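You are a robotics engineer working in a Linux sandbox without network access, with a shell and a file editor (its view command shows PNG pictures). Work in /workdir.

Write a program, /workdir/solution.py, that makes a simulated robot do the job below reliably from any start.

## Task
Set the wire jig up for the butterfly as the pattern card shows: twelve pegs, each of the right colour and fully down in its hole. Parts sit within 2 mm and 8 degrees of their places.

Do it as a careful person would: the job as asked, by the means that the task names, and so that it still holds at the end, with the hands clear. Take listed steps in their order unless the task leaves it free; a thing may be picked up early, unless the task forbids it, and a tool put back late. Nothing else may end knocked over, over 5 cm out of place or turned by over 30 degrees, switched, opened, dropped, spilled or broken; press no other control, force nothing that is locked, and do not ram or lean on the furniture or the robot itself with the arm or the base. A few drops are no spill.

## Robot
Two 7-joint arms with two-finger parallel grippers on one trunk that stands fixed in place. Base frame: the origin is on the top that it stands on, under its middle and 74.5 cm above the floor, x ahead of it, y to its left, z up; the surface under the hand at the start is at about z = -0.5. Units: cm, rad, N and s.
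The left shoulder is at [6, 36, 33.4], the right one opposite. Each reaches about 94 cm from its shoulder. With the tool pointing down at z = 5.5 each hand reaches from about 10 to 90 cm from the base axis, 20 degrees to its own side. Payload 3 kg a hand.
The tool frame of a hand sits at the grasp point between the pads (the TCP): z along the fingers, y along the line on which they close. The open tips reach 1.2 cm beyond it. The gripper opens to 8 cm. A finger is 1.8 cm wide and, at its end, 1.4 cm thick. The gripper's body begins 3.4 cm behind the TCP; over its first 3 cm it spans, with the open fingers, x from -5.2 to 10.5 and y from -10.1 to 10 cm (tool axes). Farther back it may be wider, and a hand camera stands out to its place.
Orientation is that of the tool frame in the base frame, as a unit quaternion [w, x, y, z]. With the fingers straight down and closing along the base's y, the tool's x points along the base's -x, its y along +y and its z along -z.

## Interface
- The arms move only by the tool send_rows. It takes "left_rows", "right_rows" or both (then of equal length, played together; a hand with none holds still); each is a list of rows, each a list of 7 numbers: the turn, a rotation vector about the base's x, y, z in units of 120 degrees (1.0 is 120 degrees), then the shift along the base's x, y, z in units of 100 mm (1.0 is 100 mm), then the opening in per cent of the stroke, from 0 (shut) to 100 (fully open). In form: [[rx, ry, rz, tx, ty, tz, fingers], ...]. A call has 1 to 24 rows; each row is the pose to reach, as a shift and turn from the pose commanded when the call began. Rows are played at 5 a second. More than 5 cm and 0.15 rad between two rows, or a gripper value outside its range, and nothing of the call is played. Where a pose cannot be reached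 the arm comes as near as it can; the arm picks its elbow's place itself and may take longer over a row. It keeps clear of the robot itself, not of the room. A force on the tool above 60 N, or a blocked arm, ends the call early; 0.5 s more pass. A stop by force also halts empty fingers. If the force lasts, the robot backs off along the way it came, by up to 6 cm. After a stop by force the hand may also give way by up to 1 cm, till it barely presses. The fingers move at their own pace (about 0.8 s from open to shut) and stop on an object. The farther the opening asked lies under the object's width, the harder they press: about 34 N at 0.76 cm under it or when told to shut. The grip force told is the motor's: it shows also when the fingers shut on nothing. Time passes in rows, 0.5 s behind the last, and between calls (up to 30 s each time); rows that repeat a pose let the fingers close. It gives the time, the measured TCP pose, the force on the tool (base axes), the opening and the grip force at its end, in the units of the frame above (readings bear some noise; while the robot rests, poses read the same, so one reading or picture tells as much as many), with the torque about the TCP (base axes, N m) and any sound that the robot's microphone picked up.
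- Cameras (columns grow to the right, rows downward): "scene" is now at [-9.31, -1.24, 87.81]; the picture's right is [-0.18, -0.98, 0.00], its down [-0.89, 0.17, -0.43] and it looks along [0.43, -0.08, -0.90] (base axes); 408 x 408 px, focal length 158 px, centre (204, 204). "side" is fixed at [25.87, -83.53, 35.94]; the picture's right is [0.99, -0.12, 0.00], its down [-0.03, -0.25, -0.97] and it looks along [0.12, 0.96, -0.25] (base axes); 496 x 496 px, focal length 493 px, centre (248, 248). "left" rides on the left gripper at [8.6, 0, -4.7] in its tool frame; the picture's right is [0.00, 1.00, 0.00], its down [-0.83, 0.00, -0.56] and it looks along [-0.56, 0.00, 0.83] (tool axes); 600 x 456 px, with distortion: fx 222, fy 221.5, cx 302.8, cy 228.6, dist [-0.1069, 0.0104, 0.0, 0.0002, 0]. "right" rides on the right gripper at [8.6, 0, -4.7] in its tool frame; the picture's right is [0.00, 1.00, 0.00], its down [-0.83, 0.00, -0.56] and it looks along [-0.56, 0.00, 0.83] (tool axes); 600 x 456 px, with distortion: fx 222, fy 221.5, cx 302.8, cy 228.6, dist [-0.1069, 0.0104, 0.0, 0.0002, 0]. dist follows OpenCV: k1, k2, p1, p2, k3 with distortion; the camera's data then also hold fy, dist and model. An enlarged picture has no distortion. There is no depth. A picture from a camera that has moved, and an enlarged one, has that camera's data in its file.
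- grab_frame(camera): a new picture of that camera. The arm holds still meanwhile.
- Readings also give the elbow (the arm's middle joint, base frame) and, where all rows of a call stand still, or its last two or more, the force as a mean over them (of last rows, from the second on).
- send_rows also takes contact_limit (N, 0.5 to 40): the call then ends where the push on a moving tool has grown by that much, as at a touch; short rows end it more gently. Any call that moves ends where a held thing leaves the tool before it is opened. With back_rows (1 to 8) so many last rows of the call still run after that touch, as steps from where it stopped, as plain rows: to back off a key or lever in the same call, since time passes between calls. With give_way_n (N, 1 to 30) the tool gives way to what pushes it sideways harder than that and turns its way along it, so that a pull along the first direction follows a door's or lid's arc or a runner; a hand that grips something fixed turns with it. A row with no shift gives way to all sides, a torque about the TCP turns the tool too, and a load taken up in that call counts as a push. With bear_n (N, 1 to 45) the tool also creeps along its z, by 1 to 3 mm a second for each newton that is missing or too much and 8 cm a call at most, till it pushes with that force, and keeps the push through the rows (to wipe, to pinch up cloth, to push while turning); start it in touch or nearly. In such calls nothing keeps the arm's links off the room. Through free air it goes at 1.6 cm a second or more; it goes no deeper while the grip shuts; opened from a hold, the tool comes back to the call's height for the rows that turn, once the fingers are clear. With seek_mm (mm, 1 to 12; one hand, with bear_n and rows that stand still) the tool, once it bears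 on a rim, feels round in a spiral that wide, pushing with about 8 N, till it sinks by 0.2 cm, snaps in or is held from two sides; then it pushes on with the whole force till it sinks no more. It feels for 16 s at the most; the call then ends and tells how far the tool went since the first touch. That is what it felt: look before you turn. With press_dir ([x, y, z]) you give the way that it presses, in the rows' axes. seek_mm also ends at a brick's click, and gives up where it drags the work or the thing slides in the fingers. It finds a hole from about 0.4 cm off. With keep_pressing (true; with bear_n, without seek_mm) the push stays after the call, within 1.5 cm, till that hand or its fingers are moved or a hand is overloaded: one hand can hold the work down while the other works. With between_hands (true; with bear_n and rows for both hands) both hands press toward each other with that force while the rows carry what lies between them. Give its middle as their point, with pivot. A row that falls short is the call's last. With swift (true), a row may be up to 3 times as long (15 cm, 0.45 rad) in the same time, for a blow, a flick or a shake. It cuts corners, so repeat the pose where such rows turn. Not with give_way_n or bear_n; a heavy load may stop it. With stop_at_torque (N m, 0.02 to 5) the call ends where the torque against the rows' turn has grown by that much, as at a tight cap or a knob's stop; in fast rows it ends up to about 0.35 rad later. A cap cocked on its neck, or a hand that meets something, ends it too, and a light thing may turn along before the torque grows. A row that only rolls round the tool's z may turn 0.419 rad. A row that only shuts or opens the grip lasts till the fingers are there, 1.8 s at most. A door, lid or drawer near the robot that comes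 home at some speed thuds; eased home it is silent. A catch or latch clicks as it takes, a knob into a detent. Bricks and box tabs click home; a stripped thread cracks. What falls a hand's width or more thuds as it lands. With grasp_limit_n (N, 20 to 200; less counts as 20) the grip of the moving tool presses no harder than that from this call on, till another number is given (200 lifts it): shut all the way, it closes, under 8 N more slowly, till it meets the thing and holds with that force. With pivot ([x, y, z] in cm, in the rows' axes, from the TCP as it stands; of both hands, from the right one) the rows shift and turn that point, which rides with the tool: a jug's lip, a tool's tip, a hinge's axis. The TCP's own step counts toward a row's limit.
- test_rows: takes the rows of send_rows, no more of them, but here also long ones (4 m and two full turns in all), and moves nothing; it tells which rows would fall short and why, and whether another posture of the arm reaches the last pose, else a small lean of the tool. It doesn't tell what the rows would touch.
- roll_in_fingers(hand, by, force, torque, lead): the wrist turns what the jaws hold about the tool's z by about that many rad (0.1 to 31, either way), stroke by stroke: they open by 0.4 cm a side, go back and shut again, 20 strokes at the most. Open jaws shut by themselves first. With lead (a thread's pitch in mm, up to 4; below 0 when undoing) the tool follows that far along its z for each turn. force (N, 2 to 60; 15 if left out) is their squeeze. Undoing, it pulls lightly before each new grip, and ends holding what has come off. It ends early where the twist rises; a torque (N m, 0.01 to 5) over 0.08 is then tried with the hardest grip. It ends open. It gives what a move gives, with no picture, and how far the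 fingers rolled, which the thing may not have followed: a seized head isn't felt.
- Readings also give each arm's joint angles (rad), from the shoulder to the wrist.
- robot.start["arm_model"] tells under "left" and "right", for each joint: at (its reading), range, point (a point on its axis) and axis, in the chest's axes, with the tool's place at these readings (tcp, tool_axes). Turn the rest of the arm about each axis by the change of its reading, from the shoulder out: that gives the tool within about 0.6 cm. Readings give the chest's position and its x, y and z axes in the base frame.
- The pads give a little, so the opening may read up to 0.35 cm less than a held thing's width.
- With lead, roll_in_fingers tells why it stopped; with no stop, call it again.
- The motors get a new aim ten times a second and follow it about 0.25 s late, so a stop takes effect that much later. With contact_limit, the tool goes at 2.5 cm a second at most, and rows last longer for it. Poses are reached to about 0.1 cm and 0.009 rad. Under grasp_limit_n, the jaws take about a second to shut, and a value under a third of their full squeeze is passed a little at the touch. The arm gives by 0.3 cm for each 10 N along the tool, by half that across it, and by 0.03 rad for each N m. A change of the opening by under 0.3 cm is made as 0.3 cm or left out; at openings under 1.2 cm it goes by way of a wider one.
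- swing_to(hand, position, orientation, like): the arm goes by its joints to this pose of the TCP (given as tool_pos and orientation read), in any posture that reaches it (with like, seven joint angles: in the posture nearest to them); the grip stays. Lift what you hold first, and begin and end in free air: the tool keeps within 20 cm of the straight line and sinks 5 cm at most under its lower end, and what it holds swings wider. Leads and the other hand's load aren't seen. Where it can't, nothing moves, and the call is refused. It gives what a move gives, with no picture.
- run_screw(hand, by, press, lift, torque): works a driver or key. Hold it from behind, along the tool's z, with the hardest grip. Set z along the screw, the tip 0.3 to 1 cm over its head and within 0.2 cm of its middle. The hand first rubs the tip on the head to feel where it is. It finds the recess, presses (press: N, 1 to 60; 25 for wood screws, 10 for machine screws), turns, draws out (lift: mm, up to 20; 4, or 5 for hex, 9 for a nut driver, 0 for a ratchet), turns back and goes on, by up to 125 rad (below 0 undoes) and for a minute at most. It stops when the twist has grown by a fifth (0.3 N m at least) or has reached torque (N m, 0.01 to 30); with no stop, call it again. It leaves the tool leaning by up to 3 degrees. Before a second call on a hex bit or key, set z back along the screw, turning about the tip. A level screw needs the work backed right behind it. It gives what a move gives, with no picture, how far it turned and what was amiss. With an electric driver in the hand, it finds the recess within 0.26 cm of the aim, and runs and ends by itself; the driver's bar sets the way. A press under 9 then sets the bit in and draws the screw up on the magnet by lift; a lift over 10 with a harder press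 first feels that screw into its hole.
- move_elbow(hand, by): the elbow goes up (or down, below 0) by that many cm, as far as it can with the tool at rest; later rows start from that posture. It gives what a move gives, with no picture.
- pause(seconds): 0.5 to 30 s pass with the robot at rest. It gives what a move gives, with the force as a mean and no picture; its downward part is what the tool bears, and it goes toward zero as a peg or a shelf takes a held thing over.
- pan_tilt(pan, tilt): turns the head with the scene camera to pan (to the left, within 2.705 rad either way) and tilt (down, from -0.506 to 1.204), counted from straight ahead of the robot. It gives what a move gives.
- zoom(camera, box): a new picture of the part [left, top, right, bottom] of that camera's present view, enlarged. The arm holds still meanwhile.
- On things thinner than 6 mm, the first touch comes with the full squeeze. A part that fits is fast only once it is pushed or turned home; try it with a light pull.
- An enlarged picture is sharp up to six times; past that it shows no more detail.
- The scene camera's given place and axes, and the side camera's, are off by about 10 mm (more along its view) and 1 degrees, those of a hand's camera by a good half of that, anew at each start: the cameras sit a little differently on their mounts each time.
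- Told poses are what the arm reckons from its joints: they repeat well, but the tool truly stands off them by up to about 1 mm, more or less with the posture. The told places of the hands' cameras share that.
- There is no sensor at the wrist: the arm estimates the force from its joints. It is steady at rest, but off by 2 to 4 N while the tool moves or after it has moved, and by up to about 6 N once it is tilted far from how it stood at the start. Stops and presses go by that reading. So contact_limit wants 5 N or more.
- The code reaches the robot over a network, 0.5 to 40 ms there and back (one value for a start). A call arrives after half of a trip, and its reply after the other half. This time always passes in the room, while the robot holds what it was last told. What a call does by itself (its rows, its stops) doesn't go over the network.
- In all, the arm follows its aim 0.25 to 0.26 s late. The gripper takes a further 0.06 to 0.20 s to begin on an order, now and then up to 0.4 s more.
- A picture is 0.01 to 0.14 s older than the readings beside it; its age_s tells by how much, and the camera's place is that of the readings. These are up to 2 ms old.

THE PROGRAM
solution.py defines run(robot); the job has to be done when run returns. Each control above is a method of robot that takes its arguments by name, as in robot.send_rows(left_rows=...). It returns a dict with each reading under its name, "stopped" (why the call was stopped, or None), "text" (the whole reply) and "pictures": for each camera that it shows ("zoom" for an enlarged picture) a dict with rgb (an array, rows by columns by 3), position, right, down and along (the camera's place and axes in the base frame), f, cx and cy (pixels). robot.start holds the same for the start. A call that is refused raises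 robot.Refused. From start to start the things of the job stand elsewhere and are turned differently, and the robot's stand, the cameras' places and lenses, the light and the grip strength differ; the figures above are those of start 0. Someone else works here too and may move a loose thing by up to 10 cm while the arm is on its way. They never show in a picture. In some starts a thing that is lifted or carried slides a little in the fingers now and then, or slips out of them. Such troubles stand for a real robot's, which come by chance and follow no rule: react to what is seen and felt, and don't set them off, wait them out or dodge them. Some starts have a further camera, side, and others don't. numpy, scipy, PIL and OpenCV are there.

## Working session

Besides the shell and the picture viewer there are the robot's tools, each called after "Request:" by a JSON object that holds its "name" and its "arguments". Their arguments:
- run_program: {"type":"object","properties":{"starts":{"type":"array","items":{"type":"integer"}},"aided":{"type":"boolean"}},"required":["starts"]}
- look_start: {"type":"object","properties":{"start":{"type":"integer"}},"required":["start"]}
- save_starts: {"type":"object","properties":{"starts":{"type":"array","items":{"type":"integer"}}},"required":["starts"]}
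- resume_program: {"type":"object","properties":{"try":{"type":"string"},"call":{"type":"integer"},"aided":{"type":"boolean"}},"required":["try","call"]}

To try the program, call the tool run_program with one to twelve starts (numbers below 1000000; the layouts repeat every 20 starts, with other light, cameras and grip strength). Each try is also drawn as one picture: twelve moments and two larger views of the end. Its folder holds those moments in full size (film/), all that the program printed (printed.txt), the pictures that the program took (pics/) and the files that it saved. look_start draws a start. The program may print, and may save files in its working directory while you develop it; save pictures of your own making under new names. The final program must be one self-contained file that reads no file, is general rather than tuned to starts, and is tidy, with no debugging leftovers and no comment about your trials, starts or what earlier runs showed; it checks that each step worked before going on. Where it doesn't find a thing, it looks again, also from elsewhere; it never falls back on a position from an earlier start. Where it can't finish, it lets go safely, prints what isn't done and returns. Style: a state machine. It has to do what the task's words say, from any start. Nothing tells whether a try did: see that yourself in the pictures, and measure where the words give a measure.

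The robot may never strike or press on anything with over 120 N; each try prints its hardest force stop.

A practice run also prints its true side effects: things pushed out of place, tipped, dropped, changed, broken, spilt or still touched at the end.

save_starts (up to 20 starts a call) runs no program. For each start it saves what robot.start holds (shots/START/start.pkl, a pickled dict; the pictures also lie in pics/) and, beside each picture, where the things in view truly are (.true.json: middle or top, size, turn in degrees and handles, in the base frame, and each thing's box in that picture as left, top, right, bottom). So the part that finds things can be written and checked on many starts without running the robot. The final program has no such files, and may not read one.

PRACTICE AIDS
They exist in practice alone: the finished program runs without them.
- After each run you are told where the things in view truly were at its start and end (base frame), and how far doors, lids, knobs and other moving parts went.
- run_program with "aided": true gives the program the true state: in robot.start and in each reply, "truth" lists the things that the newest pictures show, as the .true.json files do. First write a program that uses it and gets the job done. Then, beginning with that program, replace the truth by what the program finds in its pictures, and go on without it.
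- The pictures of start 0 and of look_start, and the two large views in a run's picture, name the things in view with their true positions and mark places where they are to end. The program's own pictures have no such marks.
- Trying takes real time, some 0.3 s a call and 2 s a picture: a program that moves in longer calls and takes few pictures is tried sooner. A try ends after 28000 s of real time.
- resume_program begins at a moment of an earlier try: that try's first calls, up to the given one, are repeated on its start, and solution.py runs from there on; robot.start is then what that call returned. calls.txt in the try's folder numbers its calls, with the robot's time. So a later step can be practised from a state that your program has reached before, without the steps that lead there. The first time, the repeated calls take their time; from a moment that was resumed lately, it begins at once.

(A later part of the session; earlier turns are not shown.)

```bash
cd /workdir; mkdir -p dev; cat > dev/base.py <<'E'
import numpy as np, pickle, time
from scipy.spatial.transform import Rotation as Rot
DOWN = np.diag([-1.0, 1.0, -1.0])
def rz(a): return Rot.from_rotvec([0,0,a]).as_matrix()
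def ry(a): return Rot.from_rotvec([0,a,0]).as_matrix()
def rx(a): return Rot.from_rotvec([a,0,0]).as_matrix()
def q2m(q): return Rot.from_quat([q[1],q[2],q[3],q[0]]).as_matrix()
def m2q(R):
    q=Rot.from_matrix(R).as_quat(); return [float(q[3]),float(q[0]),float(q[1]),float(q[2])]
class Bot:
    def __init__(s, robot):
        s.r=robot; s.last=robot.start; s.log=[]
        s.cmd={h:s.pose(h) for h in('left','right')}
        s.open={h:100.0 for h in('left','right')}
    def pose(s,h): return np.array(s.last[h+'_tool_pos'],float), q2m(s.last[h+'_orientation'])
    def keep(s,rep,tag):
        if 'left_tool_pos' in rep: s.last=rep
        s.log.append((tag,rep,{h:(s.cmd[h][0].copy(),s.cmd[h][1].copy()) for h in s.cmd})); return rep
    def rows(s,h,p,R,o,n):
        p0,R0=s.cmd[h]; rv=Rot.from_matrix(R@R0.T).as_rotvec()
        return [[*map(float,rv*(i/n)/np.radians(120)),*map(float,(p-p0)*(i/n)/10),float(o)] for i in range(1,n+1)]
    def move(s,h,p=None,R=None,o=None,step=4.0,hold=0,tag='move',**kw):
        p0,R0=s.cmd[h]
        p=p0 if p is None else np.array(p,float); R=R0 if R is None else R
        if o is not None: s.open[h]=o
        n=int(max(1,np.ceil(np.linalg.norm(p-p0)/step),np.ceil(Rot.from_matrix(R@R0.T).magnitude()/0.14)))
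        if n+hold>24:
            s.move(h,(p+p0)/2,Rot.from_rotvec(Rot.from_matrix(R@R0.T).as_rotvec()/2).as_matrix()@R0,None,step,**kw)
            return s.move(h,p,R,None,step,hold,tag,**kw)
        rows=s.rows(h,p,R,s.open[h],n); rows+= [rows[-1]]*hold
        t=time.time()
        rep=s.r.send_rows(**{h+'_rows':rows},**kw)
        s.cmd[h]=(p,R); s.keep(rep,tag)
        pm,Rm=s.pose(h)
        print(tag,h,'t',rep['time'],'cmd',p.round(2),'err',(pm-p).round(2),np.round(Rot.from_matrix(Rm@R.T).as_rotvec(),3),'F',rep[h+'_ft_force'],'w',rep[h+'_width'],rep[h+'_grip_force'],'stop',rep['stopped'],list(rep.get('pictures',{})),'%.1fs'%(time.time()-t))
        if rep['stopped']: s.cmd[h]=(pm,Rm); print(rep['text'])
        return rep
    def grab(s,c,tag='grab'): return s.keep(s.r.grab_frame(camera=c),tag)
    def zoom(s,c,box,tag='zoom'): return s.keep(s.r.zoom(camera=c,box=[int(b) for b in box]),tag)
    def save(s): pickle.dump(s.log,open('log.pkl','wb'))
def truth(rep,name): return [t for t in rep['truth'] if t['name']==name]
E
cat > dev/e1.py <<'E'
def run(robot):
    b=Bot(robot)
    print(type(robot.start.get('truth')), str(robot.start.get('truth'))[:300])
    T=robot.start['truth']
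    T=T['things'] if isinstance(T,dict) else T
    jig=np.array([t for t in T if t['name']=='wire jig'][0]['centre'])
    for h,y in(('left',25),('right',-25)):
        p,R=b.cmd[h]
        r=b.move(h,[p[0],p[1],36],DOWN)
        print(r['text'])
        b.move(h,[35,y*1.6,36],DOWN)
    r=b.zoom('scene',[135,125,245,235]); print(r['text'],{k:(v if k!='rgb' else v.shape) for k,v in r['pictures']['zoom'].items()}, list(r))
    b.move('left',[jig[0],jig[1],30])
    r=b.grab('left'); print(r['text'],list(r))
    b.move('left',[jig[0],jig[1],14])
    b.grab('left')
    r=b.zoom('left',[150,100,450,400]); print(r['text'],{k:(v if k!='rgb' else v.shape) for k,v in r['pictures']['zoom'].items()})
    r=b.zoom('left',[250,200,350,276]); print(r['text'],{k:(v if k!='rgb' else v.shape) for k,v in r['pictures']['zoom'].items()})
    r=b.zoom('left',[150,290,250,390]); print(r['text'],{k:(v if k!='rgb' else v.shape) for k,v in r['pictures']['zoom'].items()})
    r=b.zoom('left',[0,0,600,456]); print(r['text'],{k:(v if k!='rgb' else v.shape) for k,v in r['pictures']['zoom'].items()})
    b.move('left',o=20,hold=4)
    b.zoom('left',[240,280,360,400])
    b.move('left',[jig[0],jig[1]+18,14],o=100)
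    b.grab('left')
    b.zoom('left',[150,60,450,360])
    if 'side' in robot.start['pictures']:
        b.grab('side')
    b.save()
E
cat dev/base.py dev/e1.py > solution.py
```

```text
(no output)
```

Request:
{"name": "run_program", "arguments": {"starts": [3], "aided": true}}

```text
start 3: the program ran to its end; ended at 14 s after 19 calls; force stops 0; side effects: none; picture: runs/003_start3/film.png
truly, at the start (base frame, cm): wire jig middle [29.4, 2.4, 1.2], turned -173.0 degrees; blue jig peg middle [20.6, 17.1, 1.6], turned 103.0 degrees; blue jig peg middle [36.2, -13.0, 2.5], turned -78.0 degrees; red jig peg middle [29.6, 18.5, 2.5], turned -78.0 degrees; red jig peg middle [37.2, -17.7, 2.5], turned -78.0 degrees; green jig peg middle [34.3, 19.5, 2.5], turned -78.0 degrees; green jig peg middle [41.9, -16.7, 2.5], turned -78.0 degrees; green jig peg middle [23.9, 22.3, 2.5], turned -78.0 degrees; green jig peg middle [31.5, -14.0, 2.5], turned -78.0 degrees; yellow jig peg middle [33.3, 24.2, 2.5], turned -78.0 degrees; yellow jig peg middle [32.5, -18.6, 2.5], turned -78.0 degrees; yellow jig peg middle [28.6, 23.2, 2.5], turned -78.0 degrees; yellow jig peg middle [40.9, -12.0, 2.5], turned -78.0 degrees; pattern card middle [54.5, 12.6, 12.8], turned -75.0 degrees; peg block middle [36.7, -15.3, 1.1], turned -78.0 degrees; wire jig board middle [31.9, 2.6, -0.1], turned -78.0 degrees
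truly, at the end (base frame, cm): wire jig middle [29.4, 2.4, 1.2], turned -173.0 degrees; blue jig peg middle [20.6, 17.1, 1.6], turned 103.0 degrees; blue jig peg middle [36.2, -13.0, 2.5], turned -78.0 degrees; red jig peg middle [29.6, 18.5, 2.5], turned -78.0 degrees; red jig peg middle [37.2, -17.7, 2.5], turned -78.0 degrees; green jig peg middle [34.3, 19.5, 2.5], turned -78.0 degrees; green jig peg middle [41.9, -16.7, 2.5], turned -78.0 degrees; green jig peg middle [23.9, 22.3, 2.5], turned -78.0 degrees; green jig peg middle [31.5, -14.0, 2.5], turned -78.0 degrees; yellow jig peg middle [33.3, 24.2, 2.5], turned -78.0 degrees; yellow jig peg middle [32.5, -18.6, 2.5], turned -78.0 degrees; yellow jig peg middle [28.6, 23.2, 2.5], turned -78.0 degrees; yellow jig peg middle [40.9, -12.0, 2.5], turned -78.0 degrees; peg block middle [29.1, 20.9, 1.1], turned -78.0 degrees; wire jig board middle [31.9, 2.6, -0.1], turned -78.0 degrees; pattern card middle [54.5, 12.6, 12.8], turned -75.0 degrees
, -34.51, 66.0]
right joints allow a turn about the tool's z of: [1.571, -4.189]
chest position: [0.02, -0.0, 33.41]
chest axes: [[1.0, 0.0, 0.0], [0.0, 1.0, 0.0], [0.0, 0.0, 1.0]]
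head pan, tilt: [0.161, 0.967]
move right t 5.9 cmd [ 35. -40.  36.] err [-0.01  0.04  0.01] [ 0.004 -0.002  0.   ] F [1.1, 1.1, -0.7] w 8.0 0.0 stop None [] 0.9s
3.71 times; it has an f, cx and cy of its own {'position': array([-8.04,  1.3 , 88.93]), 'right': array([ 0.1601, -0.9871,  0.    ]), 'down': array([-0.812 , -0.1317, -0.5685]), 'along': array([ 0.5612,  0.091 , -0.8227]), 'f': 596.1, 'cx': 255.9, 'cy': 293.0, 'age_s': 0.033, 'rgb': (408, 408, 3)} ['stopped', 'text', '3.71 times; it has an f, cx and cy of its own', 'truth', 'pictures']
move left t 8.4 cmd [29.4  2.4 30. ] err [-0.03  0.02 -0.02] [0.008 0.    0.   ] F [-1.7, 0.6, -1.0] w 8.0 0.0 stop None [] 1.1s
taken ['stopped', 'text', 'taken', 'truth', 'pictures']
move left t 9.7 cmd [29.4  2.4 14. ] err [-0.06 -0.04  0.  ] [0.004 0.    0.   ] F [-0.2, -2.2, 0.1] w 8.0 0.1 stop None [] 0.6s
1.33 times; it has an f, cx and cy of its own {'position': array([20.73,  2.3 , 18.74]), 'right': array([0.001 , 1.    , 0.0033]), 'down': array([ 0.8263, -0.0027,  0.5632]), 'along': array([ 0.5632,  0.0021, -0.8263]), 'f': 295.6, 'cx': 305.0, 'cy': 189.8, 'age_s': 0.043, 'rgb': (453, 600, 3)}
5.89 times; it has an f, cx and cy of its own {'position': array([20.74,  2.3 , 18.75]), 'right': array([0.0011, 1.    , 0.003 ]), 'down': array([ 0.8262, -0.0027,  0.5633]), 'along': array([ 0.5633,  0.0018, -0.8262]), 'f': 1307.1, 'cx': 317.1, 'cy': 170.1, 'age_s': 0.03, 'rgb': (453, 600, 3)}
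3.72 times; it has an f, cx and cy of its own {'position': array([20.74,  2.3 , 18.75]), 'right': array([0.0013, 1.    , 0.0029]), 'down': array([ 0.8262, -0.0027,  0.5634]), 'along': array([ 0.5634,  0.0016, -0.8262]), 'f': 826.1, 'cx': 723.5, 'cy': -232.4, 'age_s': 0.017, 'rgb': (453, 600, 3)}
0.72 times; it has an f, cx and cy of its own {'position': array([20.74,  2.31, 18.75]), 'right': array([0.0013, 1.    , 0.0028]), 'down': array([ 0.8262, -0.0027,  0.5634]), 'along': array([ 0.5634,  0.0015, -0.8262]), 'f': 159.9, 'cx': 303.0, 'cy': 227.1, 'age_s': 0.037, 'rgb': (453, 600, 3)}
move left t 11.9 cmd [29.4  2.4 14. ] err [-0.05 -0.04  0.01] [ 0.002 -0.002 -0.002] F [-0.3, -2.2, -0.2] w 1.56 0.1 stop None [] 0.9s
move left t 13.7 cmd [29.4 20.4 14. ] err [-0.01  0.09 -0.06] [-0.004  0.    -0.002] F [-0.5, 0.7, -0.1] w 8.0 0.1 stop None [] 0.8s
```

```bash
cd /workdir; ls -R runs/003_start3 | head -60; cat runs/003_start3/printed.txt | cut -c1-400; cat runs/003_start3/calls.txt | cut -c1-200
```

```text
runs/003_start3:
calls.txt
film
film.png
log.pkl
pics
printed.txt
solution.py

runs/003_start3/film:
00_0s.png
01_0s.png
02_6s.png
03_6s.png
04_6s.png
05_6s.png
06_12s.png
07_12s.png
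08_12s.png
09_12s.png
10_14s.png
11_14s.png

runs/003_start3/pics:
000_left.json
000_left.png
000_right.json
000_right.png
000_scene.json
000_scene.png
000_side.json
000_side.png
006_zoom.json
006_zoom.png
008_left.json
008_left.png
010_left.json
010_left.png
011_zoom.json
011_zoom.png
012_zoom.json
012_zoom.png
013_zoom.json
013_zoom.png
014_zoom.json
014_zoom.png
017_zoom.json
017_zoom.png
019_left.json
019_left.png
020_zoom.json
020_zoom.png
021_side.json
021_side.png
<class 'list'> [{'name': 'wire jig', 'centre': [29.4, 2.4, 1.2], 'size': [21.0, 17.0, 1.8], 'yaw': -173.0, 'tilt': 0, 'foot_top_z': [0.3, 2.1]}, {'name': 'blue jig peg', 'centre': [20.6, 17.1, 1.6], 'size': [2.5, 2.5, 3.3], 'yaw': 103.0, 'tilt': 90, 'foot_top_z': [0.1, 3.0]}, {'name': 'blue jig peg', 'centre': [36
move left t 1.1 cmd [58.72 36.85 36.  ] err [-0.05  0.03  0.08] [ 0.    -0.002 -0.002] F [-0.4, -0.7, -2.7] w 8.0 0.1 stop None [] 0.5s
time: 1.1
left_tool_pos: [58.67, 36.88, 36.08]
left_orientation: [0.001, 0.001, 1.0, 0.0]
left_ft_force: [-0.4, -0.7, -2.7]
left_wrist_torque: [0.12, -0.08, 0.23]
left_width: 8.0
left_grip_force: 0.1
left_joint angles: [-0.012, -0.084, -0.005, 2.093, 0.0, 1.131, -0.017]
left_elbow: [11.61, 36.1, 65.59]
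right_tool_pos: [49.91, -13.97, 29.48]
right_orientation: [0.0, 0.001, 1.0, 0.0]
right_ft_force: [0.0, 0.0, 0.1]
right_wrist_torque: [0.0, 0.0, 0.02]
right_width: 8.0
right_grip_force: 0.0
right_joint angles: [0.356, -0.124, 0.106, 2.314, 0.016, 0.951, 0.454]
right_elbow: [9.6, -33.7, 65.79]
left joints allow a turn about the tool's z of: [3.665, -2.094]
chest position: [0.02, -0.0, 33.41]
chest axes: [[1.0, 0.0, 0.0], [0.0, 1.0, 0.0], [0.0, 0.0, 1.0]]
head pan, tilt: [0.161, 0.967]
move left t 2.9 cmd [35. 40. 36.] err [-0.02  0.01 -0.08] [ 0.    -0.006  0.   ] F [1.1, 1.0, -1.9] w 8.0 0.0 stop None [] 0.7s
move right t 3.8 cmd [ 49.91 -13.98  36.  ] err [-0.03  0.    0.03] [ 0.    -0.002 -0.002] F [1.7, -0.2, -0.7] w 8.0 0.0 stop None [] 0.4s
time: 3.8
left_tool_pos: [35.05, 40.0, 35.94]
left_orientation: [0.0, 0.001, 1.0, 0.0]
left_ft_force: [1.1, 1.0, -1.9]
left_wrist_torque: [-0.1, -0.09, -0.05]
left_width: 8.0
left_grip_force: 0.0
left_joint angles: [-0.066, -0.862, -0.059, 2.735, -0.047, 1.269, -0.093]
left_elbow: [-12.59, 35.2, 60.2]
right_tool_pos: [49.88, -13.98, 36.03]
right_orientation: [0.001, 0.001, 1.0, 0.0]
right_ft_force: [1.7, -0.2, -0.7]
right_wrist_torque: [0.07, 0.28, -0.03]
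right_width: 8.0
right_grip_force: 0.0
right_joint angles: [0.353, -0.192, 0.106, 2.211, 0.023, 1.121, 0.449]
right_elbow: [7.6, -34.51, 66.0]
right joints allow a turn about the tool's z of: [1.571, -4.189]
chest position: [0.02, -0.0, 33.41]
chest axes: [[1.0, 0.0, 0.0], [0.0, 1.0, 0.0], [0.0, 0.0, 1.0]]
head pan, tilt: [0.161, 0.967]
move right t 5.9 cmd [ 35. -40.  36.] err [-0.01  0.04  0.01] [ 0.004 -0.002  0.   ] F [1.1, 1.1, -0.7] w 8.0 0.0 stop None [] 0.9s
3.71 times; it has an f, cx and cy of its own {'position': array([-8.04,  1.3 , 88.93]), 'right': array([ 0.1601, -0.9871,  0.    ]), 'down': array([-0.812 , -0.1317, -0.5685]), 'along': array([ 0.5612,  0.091 , -0.8227]), 'f': 596.1, 'cx': 255.9, 'cy': 293.0, 'age_s': 0.033, 'rgb': (408, 408, 3)} ['stopped', 'text', '3.71 times; it has an f, cx and cy of its own', 'truth', 'pictures']
move left t 8.4 cmd [29.4  2.4 30. ] err [-0.03  0.02 -0.02] [0.008 0.    0.   ] F [-1.7, 0.6, -1.0] w 8.0 0.0 stop None [] 1.1s
taken ['stopped', 'text', 'taken', 'truth', 'pictures']
move left t 9.7 cmd [29.4  2.4 14. ] err [-0.06 -0.04  0.  ] [0.004 0.    0.   ] F [-0.2, -2.2, 0.1] w 8.0 0.1 stop None [] 0.6s
1.33 times; it has an f, cx and cy of its own {'position': array([20.73,  2.3 , 18.74]), 'right': array([0.001 , 1.    , 0.0033]), 'down': array([ 0.8263, -0.0027,  0.5632]), 'along': array([ 0.5632,  0.0021, -0.8263]), 'f': 295.6, 'cx': 305.0, 'cy': 189.8, 'age_s': 0.043, 'rgb': (453, 600, 3)}
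5.89 times; it has an f, cx and cy of its own {'position': array([20.74,  2.3 , 18.75]), 'right': array([0.0011, 1.    , 0.003 ]), 'down': array([ 0.8262, -0.0027,  0.5633]), 'along': array([ 0.5633,  0.0018, -0.8262]), 'f': 1307.1, 'cx': 317.1, 'cy': 170.1, 'age_s': 0.03, 'rgb': (453, 600, 3)}
3.72 times; it has an f, cx and cy of its own {'position': array([20.74,  2.3 , 18.75]), 'right': array([0.0013, 1.    , 0.0029]), 'down': array([ 0.8262, -0.0027,  0.5634]), 'along': array([ 0.5634,  0.0016, -0.8262]), 'f': 826.1, 'cx': 723.5, 'cy': -232.4, 'age_s': 0.017, 'rgb': (453, 600, 3)}
0.72 times; it has an f, cx and cy of its own {'position': array([20.74,  2.31, 18.75]), 'right': array([0.0013, 1.    , 0.0028]), 'down': array([ 0.8262, -0.0027,  0.5634]), 'along': array([ 0.5634,  0.0015, -0.8262]), 'f': 159.9, 'cx': 303.0, 'cy': 227.1, 'age_s': 0.037, 'rgb': (453, 600, 3)}
move left t 11.9 cmd [29.4  2.4 14. ] err [-0.05 -0.04  0.01] [ 0.002 -0.002 -0.002] F [-0.3, -2.2, -0.2] w 1.56 0.1 stop None [] 0.9s
move left t 13.7 cmd [29.4 20.4 14. ] err [-0.01  0.09 -0.06] [-0.004  0.    -0.002] F [-0.5, 0.7, -0.1] w 8.0 0.1 stop None [] 0.8s
1 1.1 s send_rows
2 2.9 s send_rows
3 3.8 s send_rows
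4 5.9 s send_rows
5 5.9 s zoom
6 8.4 s send_rows
7 8.4 s grab_frame
8 9.7 s send_rows
9 9.7 s grab_frame
10 9.8 s zoom
11 9.8 s zoom
12 9.8 s zoom
13 9.8 s zoom
14 11.9 s send_rows
15 11.9 s zoom
16 13.7 s send_rows
17 13.7 s grab_frame
18 13.7 s zoom
19 13.7 s grab_frame
```

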